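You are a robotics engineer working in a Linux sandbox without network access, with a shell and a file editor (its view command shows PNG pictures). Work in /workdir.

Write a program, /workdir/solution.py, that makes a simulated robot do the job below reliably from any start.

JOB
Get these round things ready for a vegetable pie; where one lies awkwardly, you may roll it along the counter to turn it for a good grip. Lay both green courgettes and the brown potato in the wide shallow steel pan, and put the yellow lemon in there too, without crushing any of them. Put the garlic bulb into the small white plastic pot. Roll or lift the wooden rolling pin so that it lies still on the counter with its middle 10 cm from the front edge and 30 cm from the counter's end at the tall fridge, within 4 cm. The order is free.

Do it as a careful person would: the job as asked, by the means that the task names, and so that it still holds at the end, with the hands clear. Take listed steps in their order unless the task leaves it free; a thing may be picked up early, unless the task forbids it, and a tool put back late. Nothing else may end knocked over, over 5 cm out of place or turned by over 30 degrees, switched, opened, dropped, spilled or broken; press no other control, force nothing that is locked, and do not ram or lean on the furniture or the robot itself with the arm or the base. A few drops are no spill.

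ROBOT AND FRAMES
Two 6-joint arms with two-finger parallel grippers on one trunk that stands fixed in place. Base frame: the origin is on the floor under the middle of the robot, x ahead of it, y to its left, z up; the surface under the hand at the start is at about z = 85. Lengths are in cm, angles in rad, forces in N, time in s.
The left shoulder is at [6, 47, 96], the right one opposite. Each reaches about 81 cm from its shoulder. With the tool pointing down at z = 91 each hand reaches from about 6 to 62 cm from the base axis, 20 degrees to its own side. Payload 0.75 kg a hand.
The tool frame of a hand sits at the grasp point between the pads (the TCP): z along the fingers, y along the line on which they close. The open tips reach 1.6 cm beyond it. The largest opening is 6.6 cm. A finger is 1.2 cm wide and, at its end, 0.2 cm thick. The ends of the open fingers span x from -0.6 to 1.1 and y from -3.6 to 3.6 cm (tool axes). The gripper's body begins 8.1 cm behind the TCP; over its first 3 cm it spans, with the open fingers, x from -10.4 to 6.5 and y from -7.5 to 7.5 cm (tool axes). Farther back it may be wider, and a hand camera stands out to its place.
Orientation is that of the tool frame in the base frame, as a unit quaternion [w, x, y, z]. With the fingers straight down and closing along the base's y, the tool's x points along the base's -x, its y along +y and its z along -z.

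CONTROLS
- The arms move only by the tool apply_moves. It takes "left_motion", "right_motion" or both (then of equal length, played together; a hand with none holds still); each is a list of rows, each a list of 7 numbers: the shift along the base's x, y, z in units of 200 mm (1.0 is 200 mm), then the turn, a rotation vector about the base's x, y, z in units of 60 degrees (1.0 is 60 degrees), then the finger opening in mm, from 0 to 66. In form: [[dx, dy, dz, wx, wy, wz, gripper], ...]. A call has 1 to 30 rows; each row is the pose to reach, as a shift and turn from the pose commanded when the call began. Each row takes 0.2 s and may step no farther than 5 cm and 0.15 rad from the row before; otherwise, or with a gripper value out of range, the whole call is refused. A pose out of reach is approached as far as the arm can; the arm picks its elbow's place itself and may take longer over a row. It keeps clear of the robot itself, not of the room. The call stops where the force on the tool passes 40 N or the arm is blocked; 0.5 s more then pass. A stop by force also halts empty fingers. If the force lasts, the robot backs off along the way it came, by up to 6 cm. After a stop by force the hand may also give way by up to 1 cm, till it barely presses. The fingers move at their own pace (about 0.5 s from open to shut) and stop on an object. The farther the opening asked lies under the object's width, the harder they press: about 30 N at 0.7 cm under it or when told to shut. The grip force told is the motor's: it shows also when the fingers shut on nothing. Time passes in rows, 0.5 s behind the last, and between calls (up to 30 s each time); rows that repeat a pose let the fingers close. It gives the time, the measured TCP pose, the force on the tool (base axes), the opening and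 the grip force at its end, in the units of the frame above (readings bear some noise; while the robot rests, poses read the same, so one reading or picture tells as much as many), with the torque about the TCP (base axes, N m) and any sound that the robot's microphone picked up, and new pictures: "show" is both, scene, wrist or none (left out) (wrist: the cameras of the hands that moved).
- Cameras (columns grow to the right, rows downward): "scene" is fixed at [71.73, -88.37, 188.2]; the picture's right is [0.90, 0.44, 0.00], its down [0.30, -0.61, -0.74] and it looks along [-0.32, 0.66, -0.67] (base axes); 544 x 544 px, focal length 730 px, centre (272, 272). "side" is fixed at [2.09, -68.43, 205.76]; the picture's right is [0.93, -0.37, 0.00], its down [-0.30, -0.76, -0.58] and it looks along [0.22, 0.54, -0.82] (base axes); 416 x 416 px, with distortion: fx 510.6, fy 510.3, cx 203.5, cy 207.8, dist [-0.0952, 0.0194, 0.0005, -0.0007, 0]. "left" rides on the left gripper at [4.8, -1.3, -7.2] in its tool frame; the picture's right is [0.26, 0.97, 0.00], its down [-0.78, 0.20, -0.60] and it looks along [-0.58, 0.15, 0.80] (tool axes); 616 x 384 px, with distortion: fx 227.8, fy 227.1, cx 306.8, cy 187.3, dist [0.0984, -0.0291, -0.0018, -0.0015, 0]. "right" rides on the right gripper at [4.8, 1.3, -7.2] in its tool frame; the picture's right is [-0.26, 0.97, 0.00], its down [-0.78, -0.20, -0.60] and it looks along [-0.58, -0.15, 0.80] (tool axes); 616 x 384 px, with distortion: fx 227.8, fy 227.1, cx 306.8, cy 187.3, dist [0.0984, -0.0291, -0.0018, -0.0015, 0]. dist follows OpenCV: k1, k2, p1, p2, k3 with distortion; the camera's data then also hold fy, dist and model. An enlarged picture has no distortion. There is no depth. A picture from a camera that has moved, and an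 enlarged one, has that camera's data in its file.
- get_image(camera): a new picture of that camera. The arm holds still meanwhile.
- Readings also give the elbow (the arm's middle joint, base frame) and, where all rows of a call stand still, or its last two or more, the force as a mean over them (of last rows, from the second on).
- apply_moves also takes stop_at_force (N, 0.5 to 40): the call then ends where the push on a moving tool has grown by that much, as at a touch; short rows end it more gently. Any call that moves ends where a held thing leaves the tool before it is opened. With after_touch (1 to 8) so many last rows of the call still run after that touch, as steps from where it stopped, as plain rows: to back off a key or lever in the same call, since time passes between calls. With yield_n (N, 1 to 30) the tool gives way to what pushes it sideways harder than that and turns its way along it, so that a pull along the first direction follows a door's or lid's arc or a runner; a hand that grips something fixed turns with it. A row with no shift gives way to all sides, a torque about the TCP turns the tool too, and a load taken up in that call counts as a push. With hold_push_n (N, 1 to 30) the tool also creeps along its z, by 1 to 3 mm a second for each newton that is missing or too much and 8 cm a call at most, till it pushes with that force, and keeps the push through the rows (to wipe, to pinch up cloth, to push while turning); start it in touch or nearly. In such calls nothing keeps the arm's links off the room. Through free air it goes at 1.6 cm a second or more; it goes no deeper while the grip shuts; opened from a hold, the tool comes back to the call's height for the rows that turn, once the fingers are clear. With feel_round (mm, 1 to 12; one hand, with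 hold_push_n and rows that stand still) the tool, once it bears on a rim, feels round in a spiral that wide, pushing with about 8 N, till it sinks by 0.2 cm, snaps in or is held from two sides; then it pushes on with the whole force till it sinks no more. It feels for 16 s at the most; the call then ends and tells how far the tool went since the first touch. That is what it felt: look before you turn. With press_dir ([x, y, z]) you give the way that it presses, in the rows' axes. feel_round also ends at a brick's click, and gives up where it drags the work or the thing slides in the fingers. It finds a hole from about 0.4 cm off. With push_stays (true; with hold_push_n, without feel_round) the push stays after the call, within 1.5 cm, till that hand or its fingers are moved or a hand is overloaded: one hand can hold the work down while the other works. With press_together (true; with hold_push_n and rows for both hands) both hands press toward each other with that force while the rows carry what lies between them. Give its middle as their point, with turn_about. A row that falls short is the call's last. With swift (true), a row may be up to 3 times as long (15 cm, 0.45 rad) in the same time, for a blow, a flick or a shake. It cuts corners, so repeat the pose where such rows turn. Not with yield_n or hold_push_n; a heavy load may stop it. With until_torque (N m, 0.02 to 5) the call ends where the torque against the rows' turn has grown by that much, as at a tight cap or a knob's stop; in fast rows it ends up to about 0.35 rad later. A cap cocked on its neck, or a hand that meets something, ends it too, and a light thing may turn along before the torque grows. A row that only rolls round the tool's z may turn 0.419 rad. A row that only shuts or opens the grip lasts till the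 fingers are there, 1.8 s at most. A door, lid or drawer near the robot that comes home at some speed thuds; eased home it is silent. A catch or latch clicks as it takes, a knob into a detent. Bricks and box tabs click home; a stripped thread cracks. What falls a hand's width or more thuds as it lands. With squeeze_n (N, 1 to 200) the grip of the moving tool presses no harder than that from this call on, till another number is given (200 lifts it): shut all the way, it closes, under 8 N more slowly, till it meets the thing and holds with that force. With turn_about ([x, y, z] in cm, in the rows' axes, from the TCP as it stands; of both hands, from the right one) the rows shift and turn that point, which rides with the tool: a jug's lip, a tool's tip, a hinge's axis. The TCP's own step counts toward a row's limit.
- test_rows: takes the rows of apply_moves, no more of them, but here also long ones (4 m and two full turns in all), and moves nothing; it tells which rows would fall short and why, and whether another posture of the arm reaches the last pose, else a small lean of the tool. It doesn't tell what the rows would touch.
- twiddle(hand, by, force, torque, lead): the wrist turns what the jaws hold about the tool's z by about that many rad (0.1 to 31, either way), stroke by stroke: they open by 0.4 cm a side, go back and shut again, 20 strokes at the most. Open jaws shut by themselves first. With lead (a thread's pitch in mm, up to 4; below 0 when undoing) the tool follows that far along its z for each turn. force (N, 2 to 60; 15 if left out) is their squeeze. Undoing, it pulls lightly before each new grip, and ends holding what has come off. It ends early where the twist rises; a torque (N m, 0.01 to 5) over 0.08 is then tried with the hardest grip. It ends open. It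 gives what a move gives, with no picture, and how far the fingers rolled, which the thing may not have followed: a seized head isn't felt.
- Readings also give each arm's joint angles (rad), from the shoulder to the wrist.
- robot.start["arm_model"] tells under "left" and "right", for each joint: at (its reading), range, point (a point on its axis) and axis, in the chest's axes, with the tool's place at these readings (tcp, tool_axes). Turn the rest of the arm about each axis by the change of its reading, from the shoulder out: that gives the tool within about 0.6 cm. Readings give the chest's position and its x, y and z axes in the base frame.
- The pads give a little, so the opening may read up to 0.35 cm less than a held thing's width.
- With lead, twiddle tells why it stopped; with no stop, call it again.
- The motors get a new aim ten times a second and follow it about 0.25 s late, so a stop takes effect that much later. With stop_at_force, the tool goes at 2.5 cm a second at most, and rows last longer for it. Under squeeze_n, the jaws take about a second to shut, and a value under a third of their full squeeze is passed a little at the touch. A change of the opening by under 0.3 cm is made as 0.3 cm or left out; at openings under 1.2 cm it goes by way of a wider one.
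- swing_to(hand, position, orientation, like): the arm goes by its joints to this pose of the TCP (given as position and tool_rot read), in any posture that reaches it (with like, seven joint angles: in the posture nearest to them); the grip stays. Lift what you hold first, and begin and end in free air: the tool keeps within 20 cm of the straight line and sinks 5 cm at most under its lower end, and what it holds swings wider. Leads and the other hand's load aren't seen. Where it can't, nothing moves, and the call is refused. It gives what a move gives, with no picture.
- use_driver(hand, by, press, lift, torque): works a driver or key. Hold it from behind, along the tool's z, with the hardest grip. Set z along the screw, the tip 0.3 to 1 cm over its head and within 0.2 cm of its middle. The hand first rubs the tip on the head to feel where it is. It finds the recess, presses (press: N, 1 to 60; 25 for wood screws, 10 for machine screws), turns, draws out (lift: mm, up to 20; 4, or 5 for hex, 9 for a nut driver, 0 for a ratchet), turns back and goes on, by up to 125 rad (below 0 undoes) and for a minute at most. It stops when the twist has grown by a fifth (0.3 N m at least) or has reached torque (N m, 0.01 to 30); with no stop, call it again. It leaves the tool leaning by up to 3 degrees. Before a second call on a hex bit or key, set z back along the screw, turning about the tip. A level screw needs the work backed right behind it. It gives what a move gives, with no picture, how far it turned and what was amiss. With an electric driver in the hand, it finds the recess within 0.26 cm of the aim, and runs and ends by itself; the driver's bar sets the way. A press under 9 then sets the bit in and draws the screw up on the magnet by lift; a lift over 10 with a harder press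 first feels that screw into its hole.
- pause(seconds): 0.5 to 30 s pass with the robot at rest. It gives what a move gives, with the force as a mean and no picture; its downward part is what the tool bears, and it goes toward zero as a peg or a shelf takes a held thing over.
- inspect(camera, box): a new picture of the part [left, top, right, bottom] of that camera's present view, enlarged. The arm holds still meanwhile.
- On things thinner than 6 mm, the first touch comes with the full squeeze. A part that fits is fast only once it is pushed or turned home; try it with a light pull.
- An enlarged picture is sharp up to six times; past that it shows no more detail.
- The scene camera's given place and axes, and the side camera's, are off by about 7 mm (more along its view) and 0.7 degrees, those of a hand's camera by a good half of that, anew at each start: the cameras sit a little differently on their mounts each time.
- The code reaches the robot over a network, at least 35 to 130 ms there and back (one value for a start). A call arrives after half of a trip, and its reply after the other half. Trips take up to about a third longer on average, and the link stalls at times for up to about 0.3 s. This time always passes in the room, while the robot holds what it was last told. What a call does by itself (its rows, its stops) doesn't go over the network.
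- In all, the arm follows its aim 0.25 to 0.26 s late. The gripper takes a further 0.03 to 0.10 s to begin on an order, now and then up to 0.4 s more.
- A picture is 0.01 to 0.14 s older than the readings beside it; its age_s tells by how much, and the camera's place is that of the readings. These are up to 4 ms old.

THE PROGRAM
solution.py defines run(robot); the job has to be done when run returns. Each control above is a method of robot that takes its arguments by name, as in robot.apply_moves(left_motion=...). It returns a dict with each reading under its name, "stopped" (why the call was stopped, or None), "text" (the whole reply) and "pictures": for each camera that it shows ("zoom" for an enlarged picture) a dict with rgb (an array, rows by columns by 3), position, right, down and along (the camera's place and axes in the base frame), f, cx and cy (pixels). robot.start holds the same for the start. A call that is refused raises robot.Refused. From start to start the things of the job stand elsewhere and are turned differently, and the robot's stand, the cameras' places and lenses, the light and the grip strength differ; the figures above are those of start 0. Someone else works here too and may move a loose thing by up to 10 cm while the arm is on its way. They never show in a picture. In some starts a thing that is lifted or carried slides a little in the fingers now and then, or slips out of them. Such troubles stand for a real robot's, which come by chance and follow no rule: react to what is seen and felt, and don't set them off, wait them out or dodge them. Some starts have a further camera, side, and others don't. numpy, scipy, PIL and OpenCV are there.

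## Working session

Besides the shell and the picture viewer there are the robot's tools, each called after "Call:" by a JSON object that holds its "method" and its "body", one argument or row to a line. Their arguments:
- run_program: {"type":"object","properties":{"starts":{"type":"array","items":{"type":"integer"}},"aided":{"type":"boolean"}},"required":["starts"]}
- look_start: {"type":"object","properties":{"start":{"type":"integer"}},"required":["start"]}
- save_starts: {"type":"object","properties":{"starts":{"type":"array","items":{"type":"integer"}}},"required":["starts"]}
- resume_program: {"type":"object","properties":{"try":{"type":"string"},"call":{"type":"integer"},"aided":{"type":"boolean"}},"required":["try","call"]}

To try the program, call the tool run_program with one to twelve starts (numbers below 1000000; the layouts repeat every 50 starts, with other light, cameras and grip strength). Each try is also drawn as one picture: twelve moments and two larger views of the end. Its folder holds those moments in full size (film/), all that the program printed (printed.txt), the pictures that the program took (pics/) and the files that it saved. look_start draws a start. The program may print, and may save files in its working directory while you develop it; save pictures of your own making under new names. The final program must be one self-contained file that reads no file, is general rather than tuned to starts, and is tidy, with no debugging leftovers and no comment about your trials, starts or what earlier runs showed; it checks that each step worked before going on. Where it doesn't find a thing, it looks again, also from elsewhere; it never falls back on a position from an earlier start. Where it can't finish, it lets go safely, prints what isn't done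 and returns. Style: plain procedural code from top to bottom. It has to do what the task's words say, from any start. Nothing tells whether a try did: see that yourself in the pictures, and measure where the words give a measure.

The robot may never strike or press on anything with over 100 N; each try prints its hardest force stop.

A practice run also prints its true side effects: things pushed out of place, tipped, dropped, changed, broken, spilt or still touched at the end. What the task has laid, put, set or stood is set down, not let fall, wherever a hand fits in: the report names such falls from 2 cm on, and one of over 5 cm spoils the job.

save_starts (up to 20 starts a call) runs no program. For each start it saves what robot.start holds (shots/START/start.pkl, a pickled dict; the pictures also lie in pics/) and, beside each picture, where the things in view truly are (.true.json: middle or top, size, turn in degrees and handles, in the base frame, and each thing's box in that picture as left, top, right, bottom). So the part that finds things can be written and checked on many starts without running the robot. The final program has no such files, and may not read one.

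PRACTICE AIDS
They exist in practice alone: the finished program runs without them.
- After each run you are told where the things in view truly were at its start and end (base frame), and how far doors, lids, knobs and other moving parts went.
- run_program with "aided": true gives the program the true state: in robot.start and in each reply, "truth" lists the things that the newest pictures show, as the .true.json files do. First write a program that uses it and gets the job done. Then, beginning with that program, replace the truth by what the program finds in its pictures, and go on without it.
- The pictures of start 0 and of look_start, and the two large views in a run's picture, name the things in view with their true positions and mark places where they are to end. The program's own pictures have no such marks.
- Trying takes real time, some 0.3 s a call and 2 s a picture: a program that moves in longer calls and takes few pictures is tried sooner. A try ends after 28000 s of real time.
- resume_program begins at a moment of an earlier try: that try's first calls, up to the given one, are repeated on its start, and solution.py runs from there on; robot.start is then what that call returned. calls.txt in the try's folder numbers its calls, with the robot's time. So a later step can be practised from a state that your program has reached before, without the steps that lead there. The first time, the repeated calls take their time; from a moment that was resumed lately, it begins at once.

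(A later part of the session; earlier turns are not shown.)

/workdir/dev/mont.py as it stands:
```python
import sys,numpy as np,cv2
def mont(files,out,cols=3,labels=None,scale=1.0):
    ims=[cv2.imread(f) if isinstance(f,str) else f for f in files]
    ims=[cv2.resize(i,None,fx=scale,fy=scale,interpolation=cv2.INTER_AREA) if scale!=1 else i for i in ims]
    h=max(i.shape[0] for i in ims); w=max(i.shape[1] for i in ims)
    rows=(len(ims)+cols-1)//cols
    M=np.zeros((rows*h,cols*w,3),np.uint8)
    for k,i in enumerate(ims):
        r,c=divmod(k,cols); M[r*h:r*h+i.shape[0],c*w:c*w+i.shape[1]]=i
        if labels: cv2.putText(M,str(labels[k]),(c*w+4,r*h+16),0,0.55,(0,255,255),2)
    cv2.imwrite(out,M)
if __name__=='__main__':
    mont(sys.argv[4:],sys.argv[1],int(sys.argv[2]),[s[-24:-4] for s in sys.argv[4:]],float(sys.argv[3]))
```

View /workdir/dev/a.jpg

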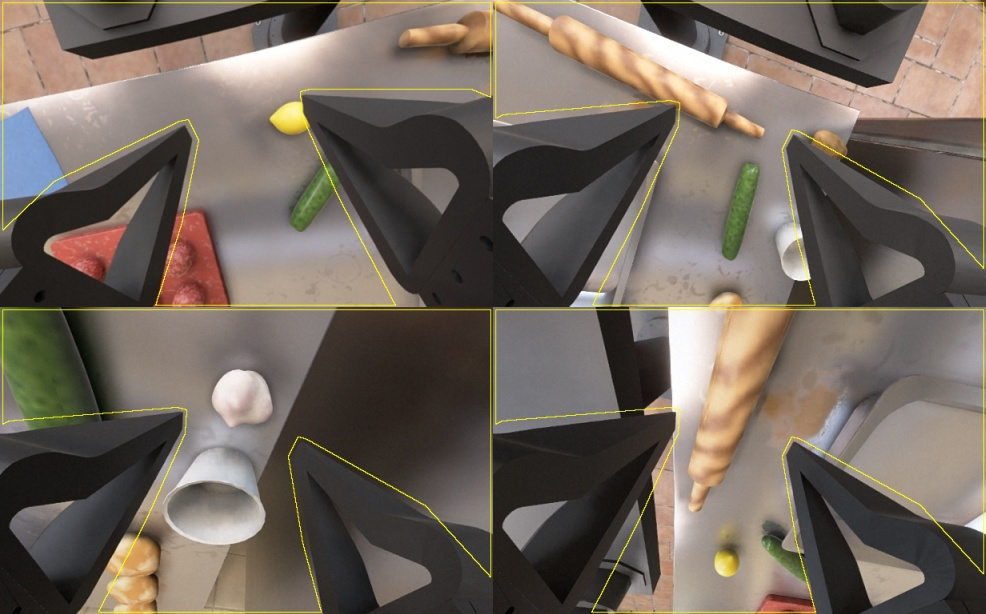

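```bash
cd /workdir && ls -la . dev runs && cat dev/p_0_head.py && cat dev/p_1_camera.py
```

```text
.:
total 32
drwxr-xr-x  7 agent agent 4096 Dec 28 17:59 .
drwxr-xr-x 22 root  root  4096 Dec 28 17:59 ..
drwxr-xr-x  2 agent agent 4096 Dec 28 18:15 dev
drwxr-xr-x  2 agent agent 4096 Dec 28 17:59 pics
drwxr-xr-x 13 agent agent 4096 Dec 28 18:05 runs
drwxr-xr-x 22 agent agent 4096 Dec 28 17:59 shots
-rw-r--r--  1 agent agent 3873 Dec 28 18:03 solution.py
drwxr-xr-x  3 agent agent 4096 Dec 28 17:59 start0

dev:
total 37432
drwxr-xr-x 2 agent agent     4096 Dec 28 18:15 .
drwxr-xr-x 7 agent agent     4096 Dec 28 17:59 ..
-rw-r--r-- 1 agent agent   177771 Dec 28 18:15 a.jpg
-rw-r--r-- 1 agent agent   377884 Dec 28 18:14 b.jpg
-rwxr-xr-x 1 agent agent      180 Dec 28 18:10 build.sh
-rw-r--r-- 1 agent agent   423805 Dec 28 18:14 c.jpg
-rw-r--r-- 1 agent agent 35534177 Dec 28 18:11 cal.pkl
-rw-r--r-- 1 agent agent     1521 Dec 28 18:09 common.py
-rw-r--r-- 1 agent agent     3873 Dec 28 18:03 explore2.py
-rw-r--r-- 1 agent agent   828842 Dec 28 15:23 m1.jpg
-rw-r--r-- 1 agent agent   869376 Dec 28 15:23 m2.jpg
-rw-r--r-- 1 agent agent      735 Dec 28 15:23 mont.py
-rw-r--r-- 1 agent agent     3171 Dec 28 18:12 p_0_head.py
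-rw-r--r-- 1 agent agent     5778 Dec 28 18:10 p_1_camera.py
-rw-r--r-- 1 agent agent    11871 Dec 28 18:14 p_2_find.py
-rw-r--r-- 1 agent agent     1726 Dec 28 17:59 pnp.py
-rw-r--r-- 1 agent agent    20820 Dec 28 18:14 sol.py
-rw-r--r-- 1 agent agent     2268 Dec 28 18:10 t_cal.py
-rw-r--r-- 1 agent agent     2137 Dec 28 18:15 t_col.py
-rw-r--r-- 1 agent agent     1501 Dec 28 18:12 t_find.py
-rw-r--r-- 1 agent agent     1625 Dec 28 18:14 t_show.py
-rw-r--r-- 1 agent agent     2326 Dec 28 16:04 tips.py

runs:
total 52
drwxr-xr-x 13 agent agent 4096 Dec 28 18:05 .
drwxr-xr-x  7 agent agent 4096 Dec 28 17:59 ..
drwxr-xr-x  2 agent agent 4096 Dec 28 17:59 002_start0
drwxr-xr-x  4 agent agent 4096 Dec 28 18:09 003_start1
drwxr-xr-x  4 agent agent 4096 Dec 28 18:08 003_start10
drwxr-xr-x  4 agent agent 4096 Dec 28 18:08 003_start2
drwxr-xr-x  4 agent agent 4096 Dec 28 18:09 003_start3
drwxr-xr-x  4 agent agent 4096 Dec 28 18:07 003_start4
drwxr-xr-x  4 agent agent 4096 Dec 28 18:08 003_start5
drwxr-xr-x  4 agent agent 4096 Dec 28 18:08 003_start6
drwxr-xr-x  4 agent agent 4096 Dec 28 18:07 003_start7
drwxr-xr-x  4 agent agent 4096 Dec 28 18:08 003_start8
drwxr-xr-x  4 agent agent 4096 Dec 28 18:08 003_start9
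"""Puts courgettes, potato and lemon in the pan, the garlic in the pot and the rolling pin on its mark.

Lengths are in cm, angles in rad. A pose of a hand is [x, y, z, yaw, roll, pitch], with the fingers
pointing down at roll = pitch = 0. A spot of a thing is [x, y, z, yaw] of its middle.
"""
import cv2
import numpy as np
from scipy.optimize import least_squares
from scipy.spatial.transform import Rotation

HANDS = ("left", "right")
TOP = 85.0            # height of the counter
TIP = 1.6             # the fingertips' reach beyond the TCP
UP = np.array([0.0, 0.0, 1.0])
DOWN = Rotation.from_matrix(np.diag([-1.0, 1.0, -1.0]))

PAN_RIM, PAN_FLOOR = TOP + 6.5, TOP + 0.7
PAN_HALF = (15.7, 12.65)      # half length and width to the middle of the flange
POT_RIM, POT_RADIUS = TOP + 6.1, 4.45

# half: half the length; radius: half the width; height: of the middle (of the rim for vessels);
# hue, saturation: its colours; contrast: of a clear edge; slack: how well it keeps to its shape
KINDS = {
    "pan": dict(half=16.3, radius=13.2, height=6.5, hue=None, contrast=4, slack=0.3),
    "pot": dict(half=4.5, radius=4.5, height=6.1, hue=None, contrast=8, slack=0.3),
    "rolling pin": dict(half=20, radius=2.6, height=2.6, hue=(15, 50), saturation=0.17, contrast=8, slack=0.3),
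    "courgette": dict(half=10, radius=2.1, height=2.1, hue=(68, 150), saturation=0.17, contrast=8, slack=0.35),
    "lemon": dict(half=3.75, radius=2.7, height=2.6, hue=(42, 70), saturation=0.22, contrast=10, slack=0.35),
    "potato": dict(half=3.7, radius=2.65, height=2.4, hue=(20, 48), saturation=0.17, contrast=8, slack=0.5),
    "garlic": dict(half=2.3, radius=2.3, height=2.1, hue=None, contrast=8, slack=0.5),
}


# ---------------------------------------------------------------- geometry

def unit(vectors):
    return vectors / np.maximum(np.linalg.norm(vectors, axis=-1, keepdims=True), 1e-9)


def wrap(angle, period=2 * np.pi):
    return (angle + period / 2) % period - period / 2


def grid(*axes):
    """All combinations of the given values, one to a row."""
    return np.stack(np.meshgrid(*axes, indexing="ij"), -1).reshape(-1, len(axes)).astype(float)


def heading(yaw):
    return np.stack([np.cos(yaw), np.sin(yaw), np.zeros_like(yaw)], -1)


def tool_rotation(reading, hand):
    return Rotation.from_quat(np.roll(reading[hand + "_tool_rot"], -1))


def fingertips(reading, hand):
    return reading[hand + "_position"] + tool_rotation(reading, hand).apply([0.25, 0, TIP])


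def pan_distance(pan, points):
    """Level distance of points from the middle of the pan's flange, below 0 inside."""
    offset = points[..., :2] - pan[:2]
    local = np.abs(np.stack([offset @ heading(pan[3])[:2], offset @ heading(pan[3] + np.pi / 2)[:2]], -1))
    beyond = local - PAN_HALF + 2.5
    return np.linalg.norm(np.maximum(beyond, 0), axis=-1) + np.minimum(beyond.max(-1), 0) - 2.5


def resting_height(kind, places, pan):
    """Height of a thing's middle where it lies on the counter or in the pan."""
    in_pan = pan is not None and kind != "pan" and pan_distance(pan, places) < 0
    return np.where(in_pan, PAN_FLOOR, TOP) + KINDS[kind]["height"] + 0 * places[..., 0]


# ---------------------------------------------------------------- cameras

def project(picture, points):
    """Pixel coordinates of points."""
    axes = np.array([picture["right"], picture["down"], picture["along"]])
    local = (np.asarray(points, float) - picture["position"]) @ axes.T
    depth = np.maximum(local[..., 2], 0.1)
    x, y = local[..., 0] / depth, local[..., 1] / depth
    if "dist" in picture:
        k1, k2, p1, p2 = picture["dist"][:4]
        r = np.minimum(x * x + y * y, 2.8)
        gain = 1 + k1 * r + k2 * r * r
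        x, y = (x * gain + 2 * p1 * x * y + p2 * (r + 2 * x * x),
                y * gain + 2 * p2 * x * y + p1 * (r + 2 * y * y))
    return np.stack([picture["f"] * x + picture["cx"],
                     picture.get("fy", picture["f"]) * y + picture["cy"]], -1)


def sample(image, pixels):
    """Interpolated values of an image at an array of pixel coordinates."""
    flat = pixels.reshape(-1, 2).astype(np.float32) - 0.5
    padded = np.zeros((len(flat) // 1024 + 1, 1024, 2), np.float32)
    padded.reshape(-1, 2)[:len(flat)] = flat
    values = cv2.remap(image, padded, None, cv2.INTER_LINEAR, borderMode=cv2.BORDER_REPLICATE)
    return values.reshape(-1, *image.shape[2:])[:len(flat)].reshape(pixels.shape[:-1] + image.shape[2:])


def adjusted(picture, shift, turn=np.zeros(3)):
    """The picture with its camera shifted and turned."""
    rotation = Rotation.from_rotvec(turn)
    axes = {name: rotation.apply(picture[name]) for name in ("right", "down", "along")}
    return {**picture, **axes, "position": picture["position"] + shift}


def finger_shape(reading, hand, length, margin=0.0):
    """For both fingers, the corners of their last `length` cm."""
    fingers = []
    for side in (-1, 1):
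        corners = []
        for height in (-margin, min(length, 4.8), length):
            taper = np.clip(height, 0, 4.8)
            for x in (-0.3 - 0.19 * taper - margin, 0.8 + 0.21 * taper + margin):
                for y in (-margin, 0.15 + 0.47 * taper + margin):
                    corners.append([x, side * (reading[hand + "_opening"] / 2 + y), TIP - height])
        fingers.append(reading[hand + "_position"] + tool_rotation(reading, hand).apply(corners))
    return fingers


def painted(picture, solids):
    """Mask of the pixels that convex solids cover."""
    mask = np.zeros(picture["rgb"].shape[:2], np.uint8)
    for corners in solids:
        hull = cv2.convexHull(np.round(project(picture, corners) - 0.5).astype(np.int32))
        cv2.fillConvexPoly(mask, hull, 1)
    return mask


def mount_error(readings, hand):
    """How far a hand's camera sits from its nominal place (tool axes), from the fingertips' outline."""
    steps = np.linspace(0.1, 0.9, 9)[:, None]
    points, tangents, sides = [], [], []
    for side in (-1, 1):
        corners = np.array([[1.19, 4.28, TIP - 2], [0.77, 3.3, TIP], [-0.24, 3.3, TIP], [-0.58, 3.3, TIP - 2]])
        corners[:, 1] *= side
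        for a, b in zip(corners[:-1], corners[1:]):
            points += list(a + steps * (b - a))
            tangents += [0.01 * (b - a)] * len(steps)
            sides += [side] * len(steps)
    points, tangents, sides = np.array(points), np.array(tangents), np.array(sides)
    best = np.zeros(3)
    for span, count, reach in ((1.3, 21, 3.0), (0.15, 7, 1.5), (0.05, 5, 1.2)):
        shifts = best + grid(*[np.linspace(-span, span, count)] * 3)
        contrast = 0
        for reading in readings:
            picture, tcp = reading["pictures"][hand], reading[hand + "_position"]
            to_base = tool_rotation(reading, hand).as_matrix().T
            light = np.log(cv2.GaussianBlur(picture["rgb"].max(2).astype(np.float32), (0, 0), 1) + 10)
            along = project(picture, tcp + (points + tangents) @ to_base) - project(picture, tcp + points @ to_base)
            outward = reach * unit(along)[:, ::-1] * [-1, 1] * sides[:, None]
            pixels = project(picture, tcp + (points - shifts[:, None]) @ to_base)
            step = sample(light, pixels + outward) - sample(light, pixels - outward)
            contrast = contrast + np.clip(step, -0.2, 0.9).mean(1)
        best = shifts[contrast.argmax()]
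    return best


def fingertip_pixel(hand, opened, shut, first, second):
    """Where the shut fingertips show in a scene picture, from what changed as they shut; None if unclear."""
    before, after = (cv2.GaussianBlur(p["rgb"].astype(np.float32), (0, 0), 1.2) for p in (first, second))
    after *= np.median((before + 5) / (after + 5))
    changed = np.clip(np.abs(after - before).max(2) / 10, 0, 1) - 0.5

    def covered(length, margin=0.0):
        return painted(second, finger_shape(opened, hand, length, margin) + finger_shape(shut, hand, length, margin))

    inside, around = covered(3.5), covered(2.5, 0.6) & (1 - covered(8))
    left, top, width, height = cv2.boundingRect(inside | around)
    template = (inside / inside.sum() - around / around.sum())[top:top + height, left:left + width]
    _, match, _, place = cv2.minMaxLoc(cv2.matchTemplate(changed, template.astype(np.float32), cv2.TM_CCORR))
    if match < 0.3:
        return None
    return project(second, fingertips(shut, hand)) + place - (left, top)


def scene_error(sightings):
    """The scene camera's shift and turn that best explain (picture, point, pixel) sightings."""
    def misfit(error):
        misses = [(project(adjusted(picture, error[:3], error[3:]), point) - pixel)
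                  * np.linalg.norm(point - picture["position"]) / picture["f"] / 0.4
                  for picture, point, pixel in sightings]
        return np.concatenate(misses + [error[:3] / 0.6, error[3:] / 0.01])
    error = least_squares(misfit, np.zeros(6), x_scale=[1] * 3 + [0.01] * 3).x
    return error[:3], error[3:]
```

```bash
cd /workdir && cat dev/p_2_find.py && cat dev/common.py && cat dev/build.sh
```

```text
# ---------------------------------------------------------------- finding things in a picture

def make_view(picture, covered=None):
    """The picture with its colours balanced, its edges, and a mask of what the robot covers."""
    rgb = cv2.GaussianBlur(picture["rgb"].astype(np.float32) / 255, (0, 0), 0.8)
    hsv = cv2.cvtColor(rgb, cv2.COLOR_RGB2HSV)
    covered = np.zeros(rgb.shape[:2], np.uint8) if covered is None else covered
    neutral = (hsv[..., 1] < 0.3) & (hsv[..., 2] > 0.2) & (hsv[..., 2] < 0.9) & (covered == 0)
    grey = np.median(rgb[neutral], 0) if neutral.any() else np.full(3, 0.5)
    balanced = (rgb * (grey.mean() / grey) ** np.clip((1 - rgb) / 0.15, 0, 1)).astype(np.float32)
    lab = cv2.cvtColor(np.clip(balanced, 0, 1), cv2.COLOR_RGB2Lab)
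    gradient = (cv2.Sobel(lab, -1, 1, 0) + 1j * cv2.Sobel(lab, -1, 0, 1)) / 4
    slope = np.linalg.norm(gradient, axis=2).astype(np.float32)
    lie = (gradient ** 2).sum(2) / (slope ** 2 + 1e-6)
    covered = cv2.copyMakeBorder(covered[3:-3, 3:-3], 3, 3, 3, 3, cv2.BORDER_CONSTANT, value=1)
    return {**picture, "hsv": cv2.cvtColor(balanced, cv2.COLOR_RGB2HSV), "lab": lab, "grey": grey.mean(),
            "edges": np.maximum(slope - cv2.blur(slope, (7, 7)) * 0.8, 0), "lie": np.dstack([lie.real, lie.imag]),
            "free": 1 - covered.astype(np.float32)}


def colour_mask(view, kind):
    """How well each pixel suits the kind's colour, from 0 to 1."""
    hue, saturation, value = np.moveaxis(view["hsv"], 2, 0)
    if KINDS[kind]["hue"] is None:
        lightest = {"pan": 0.3, "pot": 0.8, "garlic": 1.2}[kind] * view["grey"]
        return (np.clip((0.3 - saturation) / 0.08, 0, 1) * np.clip(value / lightest, 0, 1) ** 2).astype(np.float32)
    low, high = KINDS[kind]["hue"]
    return (np.clip(np.minimum(hue - low, high - hue) / 4 + 0.5, 0, 1)
            * np.clip((saturation - KINDS[kind]["saturation"]) / 0.1 + 0.5, 0, 1)).astype(np.float32)


def profile(kind, count):
    """Rows (place on the axis, radius, direction) that go round a lying thing."""
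    half, radius = KINDS[kind]["half"], KINDS[kind]["radius"]
    if half < 5:
        turn = np.linspace(0, 2 * np.pi, count, endpoint=False)
        return np.c_[(half - radius) * np.cos(turn), np.full(count, radius), turn]
    if kind == "courgette":
        places = np.linspace(-8.3, 8.3, count // 3)
        radii = radius - 0.4 * (places / 8.3) ** 2
        ends = [(8.5, 1.65, turn) for turn in np.linspace(-1, 1, count // 6)]
    else:
        places = np.r_[np.linspace(-11.5, 11.5, count // 3), -18.5, -16, 16, 18.5]
        radii = np.where(np.abs(places) < 12.5, radius, 1.15)
        ends = [(19.3, 1.1, turn) for turn in (-0.4, 0, 0.4)] + [(11.2, 2.6, turn) for turn in (-0.8, 0.8)]
    one_side = np.vstack([np.c_[places, radii, np.full(len(places), np.pi / 2)], ends])
    return np.vstack([one_side, one_side * [-1, 1, 1] + [0, 0, np.pi]])


def rims(kind, count):
    """Rows (x, y, z, outward direction) along the edges of a vessel, from the middle of its rim."""
    if kind == "pot":
        turn = np.linspace(0, 2 * np.pi, count, endpoint=False)
        return np.vstack([np.c_[radius * heading(turn[::skip])[:, :2], 0 * turn[::skip] + z, turn[::skip]]
                          for radius, z, skip in ((POT_RADIUS, 0, 1), (3.4, TOP - POT_RIM, 3))])
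    rows = []
    for length, width, z, share in ((16.25, 13.25, 0, 10), (15.15, 12.1, 0, 10), (14, 11, 0.4 + TOP - PAN_RIM, 20)):
        for along in np.linspace(-0.8, 0.8, count // share):
            rows += [(length, along * width, z, 0), (-length, along * width, z, np.pi),
                     (along * length, width, z, np.pi / 2), (along * length, -width, z, -np.pi / 2)]
    return np.array(rows)


def outline(kind, spots, eye, count):
    """Points on the outline of a thing at each of the spots, seen from eye, and their outward directions."""
    middle, yaw = spots[..., None, :3], spots[..., None, 3]
    if kind in ("pan", "pot"):
        x, y, z, turn = rims(kind, count).T
        points = middle + x[:, None] * heading(yaw) + y[:, None] * heading(yaw + np.pi / 2) + z[:, None] * UP
        return points, unit(np.cross(points - eye, heading(yaw + turn + np.pi / 2)))
    place, radius, turn = profile(kind, count).T[..., None]
    core = middle + place * heading(yaw)
    across = unit(np.cross(heading(yaw), core - eye))
    normals = np.cos(turn) * unit(np.cross(core - eye, across)) + np.sin(turn) * across
    return core + radius * normals, normals


def visible(view, points, pan):
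    """1 for points that are in the picture and hidden by neither the robot nor the pan."""
    seen = sample(view["free"], project(view, points))
    if pan is None:
        return seen
    ray = view["position"] - points
    at_rim = points + ray * np.maximum(PAN_RIM - points[..., 2:], 0) / np.maximum(ray[..., 2:], 1)
    return seen * (np.sign(pan_distance(pan, points)) * pan_distance(pan, at_rim) > 0.9)


def likely_spots(view, kind, mask, box, pan, number):
    """The most promising distinct spots for a thing within box (x from, x to, y from, y to)."""
    half, radius = KINDS[kind]["half"], KINDS[kind]["radius"]
    step = 1.5 if kind == "pan" else 0.7 if half == radius else 1.0
    places = grid(np.arange(box[0], box[1], step), np.arange(box[2], box[3], step))
    places = np.c_[places, resting_height(kind, places, pan)]
    pixels = project(view, places)
    within = ((pixels > 0) & (pixels < mask.shape[::-1])).all(1)
    if not within.any():
        return []
    scale = view["f"] / np.median(np.linalg.norm(places[within] - view["position"], axis=1))

    def spread(image, cm):
        return cv2.dilate(image, cv2.getStructuringElement(cv2.MORPH_ELLIPSE, (2 * int(cm * scale + 0.5) + 1,) * 2))

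    coloured = KINDS[kind]["hue"] is not None
    core = cv2.blur(mask, (int(scale) + 1,) * 2)
    places = places[within & (sample(spread(core, 2) if coloured else core, pixels) > 0.7 * (kind != "pot") * (kind != "pan"))]
    yaws = [0.0] if half == radius else np.linspace(0, np.pi, 4 if half < 5 else 24, endpoint=False)
    strength = np.clip(3 * view["edges"] / KINDS[kind]["contrast"], 0, 1)
    blur = 0.35 * step * scale
    edges = cv2.GaussianBlur((strength[..., None] * view["lie"]).astype(np.float32), (0, 0), blur) * max(blur, 1)
    spots, scores = np.zeros((0, 4)), np.zeros(0)
    for yaw in yaws:
        tried = np.c_[places, np.full(len(places), yaw)]
        points, normals = outline(kind, tried, view["position"], 24)
        pixels = project(view, points)
        across, down = np.moveaxis(unit(project(view, points + 0.1 * normals) - pixels), -1, 0)
        evidence = np.minimum((sample(edges, pixels) * np.stack([across ** 2 - down ** 2, 2 * across * down], -1)).sum(-1), 1)
        if coloured:
            evidence = (evidence / 2 + sample(mask, project(view, points - 0.4 * radius * normals))
                        - sample(mask, project(view, points + normals)) / 2)
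        seen = visible(view, points, pan)
        spots = np.vstack([spots, tried])
        scores = np.r_[scores, (evidence * seen).sum(-1) / np.maximum(seen.sum(-1), 0.6 * seen.shape[-1])]
    chosen = []
    while len(chosen) < number and scores.size and scores.max() > 0.1:
        chosen.append(spots[scores.argmax()])
        scores[np.linalg.norm(spots[:, :2] - chosen[-1][:2], axis=1) < 2.1] = 0
    return chosen


def fit_outline(view, kind, mask, spot, pan):
    """Moves a spot till the thing's outline lies on edges in the picture. Gives (score from 0 to 1, spot)."""
    spot, slack = spot.copy(), KINDS[kind]["slack"]
    pitch = max(0.08, 0.6 * np.linalg.norm(spot[:3] - view["position"]) / view["f"])
    offsets = pitch * np.arange(-int(1.5 / pitch) - 5, int(1.5 / pitch) + 6)
    for width in (1.2, 0.9, 0.7, 1.5 * slack, 1.5 * slack, 1.5 * slack):
        points, normals = outline(kind, spot, view["position"], 60)
        pixels = project(view, points[:, None] + offsets[:, None] * normals[:, None])
        lab, colour = sample(view["lab"], pixels), sample(mask, pixels)
        change = np.linalg.norm(lab[:, 4:] - lab[:, :-4], axis=2)
        sharpness = np.maximum(change[:, 3:-3] - np.minimum(change[:, :-6], change[:, 6:]), 0)
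        suits = colour[:, 1:-9] * (1 - 0.6 * colour[:, 9:-1] * (KINDS[kind]["hue"] is not None))
        strength = sharpness / KINDS[kind]["contrast"]
        best = (np.sqrt(strength) * suits * np.exp(-0.5 * (offsets[5:-5] / width) ** 2)).argmax(1)
        miss = offsets[5:-5][best]
        seen = visible(view, points, pan)
        weight = seen * (np.minimum(strength, 1) * suits)[np.arange(len(best)), best]
        swing = (np.cross(UP, points - spot[:3]) * normals).sum(1)
        if KINDS[kind]["half"] < 5:
            turn = profile(kind, 60)[:, 2] if kind != "pot" else 0 * swing
            swing = (KINDS[kind]["half"] - KINDS[kind]["radius"]) * np.sin(2 * turn)
        slopes = np.c_[normals[:, :2], swing]
        weighted = slopes.T * weight / (1 + (miss / width) ** 2)
        spot[[0, 1, 3]] += np.linalg.solve(weighted @ slopes + 0.2 * np.eye(3), weighted @ miss)
        spot[2] = resting_height(kind, spot[:2], pan)
    score = (weight * np.exp(-0.5 * (miss / slack) ** 2)).sum() / max(seen.sum(), 0.6 * len(seen))
    if kind not in ("pan", "pot"):
        inner = points - 0.5 * profile(kind, 60)[:, 1:2] * normals
        score *= np.average(sample(mask, project(view, inner)), weights=visible(view, inner, pan) + 1e-6)
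    return score * (0.8 + 0.2 * seen.mean()), spot


def find(views, kind, box, pan=None, known=(), guesses=()):
    """The best (score, spot) for a thing in any of the views, leaving out the known (kind, spot) things."""
    best = (0.0, None)
    for view in views:
        taken = [outline(other, spot, view["position"], 24)[0] for other, spot in known]
        mask = colour_mask(view, kind) * (1 - painted(view, taken)) * view["free"]
        for spot in list(guesses) + likely_spots(view, kind, mask, box, pan, 4 if KINDS[kind]["hue"] else 10):
            score, spot = fit_outline(view, kind, mask, spot, pan)
            if score > best[0] and box[0] < spot[0] < box[1] and box[2] < spot[1] < box[3]:
                best = (score, spot)
    return best


def find_corner(view):
    """The spot where the counter's front edge meets its end on the left; its yaw points into the counter."""
    def lines(depths, span, across):
        found = []
        for yaw in np.radians(np.arange(-5, 5.1, 0.5)):
            points = (depths[:, None, None] * heading(yaw + across) + span[:, None] * heading(yaw + np.pi / 2 - across)
                      + TOP * UP)
            pixels = project(view, points)
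            lab = sample(view["lab"], pixels)
            change = np.linalg.norm(lab[4:] - lab[:-4], axis=2)
            sharpness = change[3:-3] - np.minimum(change[:-6], change[6:])
            seen = sample(view["free"], pixels[5:-5])
            found.append((np.clip(sharpness / 8, 0, 1) * seen).sum(1) / np.maximum(seen.sum(1), len(span) / 2))
        return np.array(found), depths[5:-5], np.radians(np.arange(-5, 5.1, 0.5))

    def strong_peaks(strength):
        padded = np.pad(strength, 4)
        return [i for i in range(len(strength))
                if strength[i] >= padded[i:i + 9].max() and strength[i] > max(0.35, 0.7 * strength.max())]

    strength, depths, yaws = lines(np.arange(14, 46, 0.2), np.arange(-45, 45, 0.5), 0)
    peaks = strong_peaks(strength.max(0))
    if not peaks:
        return None
    front, yaw = depths[peaks[-1]], yaws[strength[:, peaks[-1]].argmax()]
    strength, depths, _ = lines(np.arange(30, 85, 0.25), front + np.arange(1, 40, 0.5), np.pi / 2)
    peaks = strong_peaks(strength[np.abs(yaws - yaw) < 0.02].max(0))
    if not peaks:
        return None
    return np.r_[front * heading(yaw) + depths[peaks[0]] * heading(yaw + np.pi / 2) + TOP * UP, yaw]
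import json,pickle,glob,numpy as np,cv2
def load(i):
    d=pickle.load(open(f'/workdir/shots/{i}/start.pkl','rb'))
    seen={}
    for f in glob.glob(f'/workdir/shots/{i}/pics/*.true.json'):
        for t in json.load(open(f))['things']:
            seen[(t['name'],tuple(t.get('centre',t.get('top'))))]=t
    return d,list(seen.values())
from scipy.spatial.transform import Rotation as Rot
from mont import mont
def quat(q): return Rot.from_quat([q[1],q[2],q[3],q[0]])
def project(p,P):
    P=np.asarray(P,float)-p['position']
    z=P@p['along']; x=P@p['right']/z; y=P@p['down']/z
    if 'dist' in p:
        k1,k2,p1,p2,k3=p['dist']; r=x*x+y*y; g=1+k1*r+k2*r*r
        x,y=x*g+2*p1*x*y+p2*(r+2*x*x),y*g+p1*(r+2*y*y)+2*p2*x*y
    return np.stack([p['f']*x+p['cx'],p.get('fy',p['f'])*y+p['cy']],-1)
def ray(p,u,v): return p['along']+p['right']*(u-p['cx'])/p['f']+p['down']*(v-p['cy'])/p['f']
def corner(T):
    c=[t for t in T if t['name']=='cooled counter top'][0]; return np.array([c['top'][0]-41,c['top'][1]+95])
def flat(p,x0,x1,y0,y1,z,s):
    X,Y=np.meshgrid(np.arange(x0,x1,1/s),np.arange(y0,y1,1/s),indexing='ij')
    u=project(p,np.stack([X,Y,X*0+z],-1)).astype(np.float32)-.5
    return cv2.remap(p['rgb'],u[...,0],u[...,1],cv2.INTER_LINEAR)
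def loadlog(path):
    log=pickle.load(open(path,'rb'))
    for r in log:
        for p in r['pictures'].values():
            if p['rgb'].ndim<3: p['rgb']=cv2.imdecode(p['rgb'],1)
    return log
def tagged(log,tag): return [r for r in log if r['tag'].startswith(tag)]
#!/bin/bash
# usage: build.sh [tail]  -> solution.py (with optional dev tail) and dev/sol.py (importable)
cd /workdir; cat dev/p_*.py > dev/sol.py; cat dev/sol.py $1 > solution.py
```

```bash
cd /workdir && cat dev/explore2.py && cat dev/t_find.py dev/t_show.py dev/t_col.py dev/t_cal.py
```

```text
import numpy as np, pickle, cv2
from scipy.spatial.transform import Rotation as Rot
DOWN=Rot.from_matrix(np.diag([-1.,1,-1]))
SH={'left':np.array([6,47.]),'right':np.array([6,-47.])}
def rot(p): return Rot.from_euler('ZXY',np.asarray(p)[...,3:])*DOWN
def wrap(a): return (a+np.pi)%(2*np.pi)-np.pi
def project(p,P):
    P=np.asarray(P,float)-p['position']; z=P@p['along']
    return np.array([p['f']*(P@p['right'])/z+p['cx'],p['f']*(P@p['down'])/z+p['cy']]),z
def run(robot):
    log=[]; S={'r':robot.start}
    def keep(tag,r):
        r=dict(r); r['tag']=tag; r['pictures']={k:dict(v,rgb=cv2.imencode('.png',v['rgb'])[1]) for k,v in r['pictures'].items()}; log.append(r)
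    keep('start',robot.start)
    def pose(h):
        q=S['r'][h+'_tool_rot']; return np.r_[S['r'][h+'_position'],(Rot.from_quat([*q[1:],q[0]])*DOWN.inv()).as_euler('ZXY')]
    def polar(h,p):
        d=p[:2]-SH[h]; a=np.arctan2(d[1],d[0]); return np.array([a,np.hypot(*d),p[2],wrap(p[3]-a),p[4],p[5]])
    def go(h,t,g=66,show='none',tag=None):
        t=np.array(t,float); a,b=polar(h,pose(h)),polar(h,t)
        for n in range(1,200):
            c=a+(b-a)*np.linspace(0,1,n+1)[:,None]
            P=np.c_[SH[h][0]+c[:,1]*np.cos(c[:,0]),SH[h][1]+c[:,1]*np.sin(c[:,0]),c[:,2],c[:,0]+c[:,3],c[:,4:]]; R=rot(P)
            if np.linalg.norm(np.diff(P[:,:3],axis=0),axis=1).max()<3.5 and (R[1:]*R[:-1].inv()).magnitude().max()<.14: break
        for i in range(0,n,20):
            k=list(range(i+1,min(i+20,n)+1)); last=k[-1]==n
            if last: k.append(n)
            rows=np.c_[(P[k,:3]-P[i,:3])/20,(R[k]*R[i].inv()).as_rotvec()/np.radians(60),np.full(len(k),g)]
            r=S['r']=robot.apply_moves(**{h+'_motion':rows.tolist()},show=show if last else 'none')
            if r['stopped']: print('STOP',r['stopped'])
        e=pose(h)-t; print(h,tag,t.round(1),'err',e[:3].round(2),np.degrees(wrap(e[3:])).round(1),r[h+'_contact_force'])
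        if tag: keep(tag,dict(r,hand=h))
    def zoom(tag,c,half,**k):
        p=robot.start['pictures']['scene']; u,z=project(p,c); w=min(half*p['f']/z,271); u=np.clip(u,w,544-w)
        r=robot.inspect(camera='scene',box=[int(u[0]-w),int(u[1]-w),int(u[0]+w),int(u[1]+w)]); keep(tag,{**S['r'],**r,**k})
    def park(h,tag=None): go(h,[7,26*np.sign(SH[h][1]),112,-np.sign(SH[h][1])*np.pi/2,0,0],tag=tag,show='wrist' if tag else 'none')
    park('right');park('left')
    r=robot.get_image(camera='scene');keep('scene',r)
    zoom('zl',[42,33,87],28);zoom('zm',[50,-3,87],30);zoom('zr',[42,-28,87],26)
    cam=robot.start['pictures']['scene']['position']
    T=r['truth']
    for h,s in(('right',-1),('left',1)):
        for c in([44,22*s,100],[36,8*s,100]):
            az=np.arctan2(c[1]-SH[h][1],c[0]-6); y=az+np.clip(wrap(np.arctan2(c[1]-cam[1],c[0]-cam[0])-az),-1.9,1.9)
            go(h,c+[y,0,0],show='wrist',tag='calpose'); zoom('open',c,11,hand=h)
            go(h,pose(h),g=0); zoom('shut',c,11,hand=h); go(h,pose(h),g=66)
        go(h,[36,28*s,112,0,0,.4],show='wrist',tag='survey')
        for t in T:
            if t['name'] in('courgette','lemon','unpeeled potato','garlic','deli pot','rolling pin'):
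                c=np.array(t['centre']); d=c[:2]-SH[h]
                if c[1]*s<0 or np.hypot(*d)>(64 if t['name']=='deli pot' else 56): continue
                az=np.arctan2(d[1],d[0]); y=az+wrap(2*(np.radians(t['yaw'])-az))/2
                if t['name']=='deli pot':
                    c[:2]-=d/np.hypot(*d)*3; go(h,[*c[:2],99,az,0,-.45*(np.hypot(*d)>54)],show='wrist',tag='pot'); continue
                go(h,[*c[:2],c[2]+12,y,0,0],show='wrist',tag='high '+t['name'])
                go(h,[*c[:2],c[2]+6.5,y,0,0],show='wrist',tag='low '+t['name'])
                go(h,pose(h)+[0,0,6,0,0,0])
        go(h,pose(h)+[0,0,5,0,0,0]); park(h)
    keep('scene2',robot.get_image(camera='scene'))
    pickle.dump(log,open('log.pkl','wb'))
import sys,time; sys.path.insert(0,'/workdir/dev')
from common import *
import sol as S
cal=pickle.load(open('dev/cal.pkl','rb'))
N={'pan':'wide steel pan','pot':'deli pot','potato':'unpeeled potato'}
def err(kind,spot,T):
    if spot is None: return 'NONE'
    t=min([t for t in T if t['name']==N.get(kind,kind)],key=lambda t:np.hypot(*(spot[:2]-t['centre'][:2])))
    e=spot[:2]-t['centre'][:2]; return f"{e[0]:+.1f},{e[1]:+.1f}"+(f",{S.wrap(np.degrees(spot[3])-t['yaw'],180):+.0f}" if kind not in('pot','garlic') else '')
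if __name__=='__main__':
  for i in map(int,sys.argv[1:]):
    L=loadlog(f'runs/003_start{i}/log.pkl'); T=tagged(L,'scene')[0]['truth']; t0=time.time()
    V=[S.make_view(S.adjusted(list(tagged(L,t)[0]['pictures'].values())[0],*cal[i][0])) for t in('scene','zl','zm','zr')]
    c=S.find_corner(V[0]); s=f"{i} corner {(c[:2]-corner(T)).round(1)} {np.degrees(c[3]):.1f}"
    box=(c[0],c[0]+58,-60,c[1]); sc,pan=S.find(V[:1],'pan',(c[0]+12,c[0]+58,-45,c[1]-12)); s+=f" pan {sc:.2f} {err('pan',pan,T)}"
    known=[]; tt=[time.time()-t0]
    for k in('rolling pin','courgette','courgette','lemon','potato','pot','garlic'):
        t0=time.time(); sc,sp=S.find(V[:1] if k in('rolling pin','courgette') else V,k,box,pan,known); tt.append(time.time()-t0)
        if sp is not None: known.append((k,sp))
        s2=S.find(V,k,box,pan,known)[0] if k in('potato','pot','garlic','lemon') else 0
        s+=f" |{k[:4]} {sc:.2f}/{s2:.2f} {err(k,sp,T)}"
    print(s)
  print(np.round(tt,1))
import sys,time; sys.path.insert(0,'/workdir/dev')
from common import *
import sol as S
from t_find import cal,err
def crop(v,kind,spot,size=150,margin=1.9):
    u=S.project(v,spot[:3]); w=max(S.KINDS[kind]['half']*(margin if S.KINDS[kind]['half']<5 else 1.3),5)*v['f']/np.linalg.norm(spot[:3]-v['position']); k=size/2/w
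    im=cv2.warpAffine(v['rgb'][...,::-1],np.array([[k,0,size/2-k*(u[0]-.5)],[0,k,size/2-k*(u[1]-.5)]]),(size,size),flags=cv2.INTER_CUBIC)
    for q in S.project(v,S.outline(kind,spot,v['position'],30)[0]): cv2.circle(im,tuple(np.round((q-u)*k+size/2).astype(int)),1,(255,255,0),-1)
    return im
if __name__=='__main__':
  kind=sys.argv[1]; ims=[];lab=[]
  for i in range(1,11):
    L=loadlog(f'runs/003_start{i}/log.pkl'); T=tagged(L,'scene')[0]['truth']; c=corner(T)
    V=[S.make_view(S.adjusted(list(tagged(L,t)[0]['pictures'].values())[0],*cal[i][0])) for t in('scene','zl','zm','zr')]
    t=[t for t in T if t['name']=='wide steel pan'][0]; pan=np.r_[t['centre'][:2],91.5,np.radians(t['yaw'])]
    box=(c[0],c[0]+58,-60,c[1]); R=[]
    for v in V:
        m=S.colour_mask(v,kind)
        R+=[(*S.fit_outline(v,kind,m,sp,pan if kind!='pan' else None),v) for sp in S.likely_spots(v,kind,m,box,pan if kind!='pan' else None,10)]
    R.sort(key=lambda r:-r[0]); K=[]
    for r in R:
        if all(np.linalg.norm(r[1][:2]-k[1][:2])>2.5 for k in K): K.append(r)
    for sc,sp,v in K[:5]:
        e=np.hypot(*map(float,err(kind,sp,T).split(',')[:2])); ims.append(crop(v,kind,sp,130)); lab.append(f"{i} {sc:.2f}"+(' OK' if e<2.5 else ''))
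  mont(ims,'dev/a.jpg' if len(sys.argv)<3 else sys.argv[2],10,lab)
import sys,time; sys.path.insert(0,'/workdir/dev')
from common import *
import sol as S
from t_find import cal
def handview(r,h,m):
    p=S.adjusted(r['pictures'][h],S.tool_rotation(r,h).apply(m)); return S.make_view(p,S.painted(p,S.finger_shape(r,h,8,.15)))
if __name__=='__main__':
  st={}
  for i in range(1,11):
    L=loadlog(f'runs/003_start{i}/log.pkl'); T=[t for t in tagged(L,'scene')[0]['truth'] if 'centre' in t and t['name']!='burger bun']; c=corner(L[0]['truth'])
    T+=[dict(name='bun',centre=[c[0]+48.7,c[1]-14.4,87.1]),dict(name='floor',centre=[c[0]-3,c[1]+2,87])]
    for r in L:
        if r['tag'][:3] not in('sce','zl','zm','zr','hig','low','sur','pot'): continue
        for cam,p in r['pictures'].items():
            v=handview(r,cam,cal[i][1][cam]) if cam in S.HANDS else S.make_view(S.adjusted(p,*cal[i][0]))
            for t in T:
                if t['name'] not in('bun','unpeeled potato','garlic','lemon','courgette','rolling pin'): continue
                if cam in S.HANDS and np.hypot(*(np.array(t['centre'])-r[cam+'_position'])[:2])>(22 if r['tag'][:3] in('sur','pot') else 4): continue
                P=np.array(t['centre'])+S.grid(*[np.linspace(-1,1,5)]*3)
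                if S.visible(v,P,None).min()<1: continue
                lab=S.sample(v['lab'],S.project(v,P)); hsv=cv2.cvtColor(cv2.cvtColor(np.median(lab,0)[None,None].astype(np.float32),cv2.COLOR_Lab2RGB),cv2.COLOR_RGB2HSV)[0,0]
                st.setdefault((t['name'],cam in S.HANDS),[]).append([(hsv[0]+90)%360-90,hsv[1],hsv[2],hsv[2]/v['grey'],lab[:,0].std()])
  for k,v in sorted(st.items()):
    q=np.percentile(v,[0,10,50,90,100],axis=0); print(k,len(v),'H',q[:,0].round(),'S',q[:,1].round(2),'V',q[[0,2,4],2].round(2),'V/g',q[:,3].round(2),'sd',q[[0,2,4],4].round(1))
  L=loadlog('runs/003_start7/log.pkl'); ims=[]
  for r in [tagged(L,'survey')[0],tagged(L,'survey')[1],tagged(L,'low gar')[0],tagged(L,'high roll')[0]]:
    v=handview(r,r['hand'],cal[7][1][r['hand']]); im=v['rgb'][...,::-1].copy(); im[cv2.morphologyEx(v['free'],cv2.MORPH_GRADIENT,np.ones((2,2)))>0]=(0,255,255); ims.append(im)
  mont(ims,'dev/a.jpg',2,None,.8)
import sys; sys.path.insert(0,'/workdir/dev')
from common import *
import sol as S
out={}
stats={}
for i in range(1,11):
    L=loadlog(f'runs/003_start{i}/log.pkl'); sg=[]
    for a,b in zip(tagged(L,'open'),tagged(L,'shut')):
        h=b['hand'];px=S.fingertip_pixel(h,a,b,a['pictures']['zoom'],b['pictures']['zoom'])
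        if px is not None: sg.append((b['pictures']['zoom'],S.fingertips(b,h),px))
    e=S.scene_error(sg)
    res=[np.round((S.project(S.adjusted(p,*e),q)-u)*np.linalg.norm(q-p['position'])/p['f'],1).tolist() for p,q,u in sg]
    m={h:S.mount_error([L[0]]+[r for r in tagged(L,'calpose') if r['hand']==h],h) for h in S.HANDS}
    m1={h:S.mount_error([L[0]],h) for h in S.HANDS}
    print(i,len(sg),res,[np.abs(m[h]-m1[h]).max().round(2) for h in m])
    out[i]=(e,m,sg)
    for r in L:
        for c,p in r['pictures'].items():
            if r['tag'] in('open','shut','start'): continue
            p=S.adjusted(p,*e) if c in('scene','zoom') else S.adjusted(p,S.tool_rotation(r,c).apply(m[c]))
            if c in S.HANDS and not r['tag'][:3] in('hig','low','pot'): continue
            for t in tagged(L,'scene')[0]['truth']:
                if 'centre' not in t: continue
                if c in S.HANDS and np.hypot(*(np.array(t['centre'])-r[c+'_position'])[:2])>4: continue
                P=np.array(t['centre'])+S.grid(*[np.linspace(-.9,.9,4)]*2,[1.])
                u=S.project(p,P)
                if (u<0).any() or (u>p['rgb'].shape[1::-1]).any(): continue
                stats.setdefault((t['name'],c in S.HANDS),[]).append(S.sample(p['rgb'],u))
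            if c=='scene':
                cn=corner(L[0]['truth'])
                for n,P in(('counter',S.grid(np.arange(15,50,2)+cn[0],np.arange(-100,-3,3)+cn[1],[85])),('stain',S.grid(np.arange(11,14)+cn[0],np.arange(-40,-37)+cn[1],[85]))):
                    stats.setdefault((n,False),[]).append(np.median(S.sample(p['rgb'],S.project(p,P)),0)[None].astype(np.uint8))
pickle.dump(out,open('dev/cal.pkl','wb'))
for k,v in sorted(stats.items()):
    hsv=cv2.cvtColor(np.concatenate(v)[None].astype(np.float32)/255,cv2.COLOR_RGB2HSV)[0]; hsv[:,0]=(hsv[:,0]+90)%360-90
    q=np.percentile(hsv,[3,50,97],axis=0); print(k,len(v),'H',q[:,0].round(),'S',q[:,1].round(2),'V',q[:,2].round(2))
```

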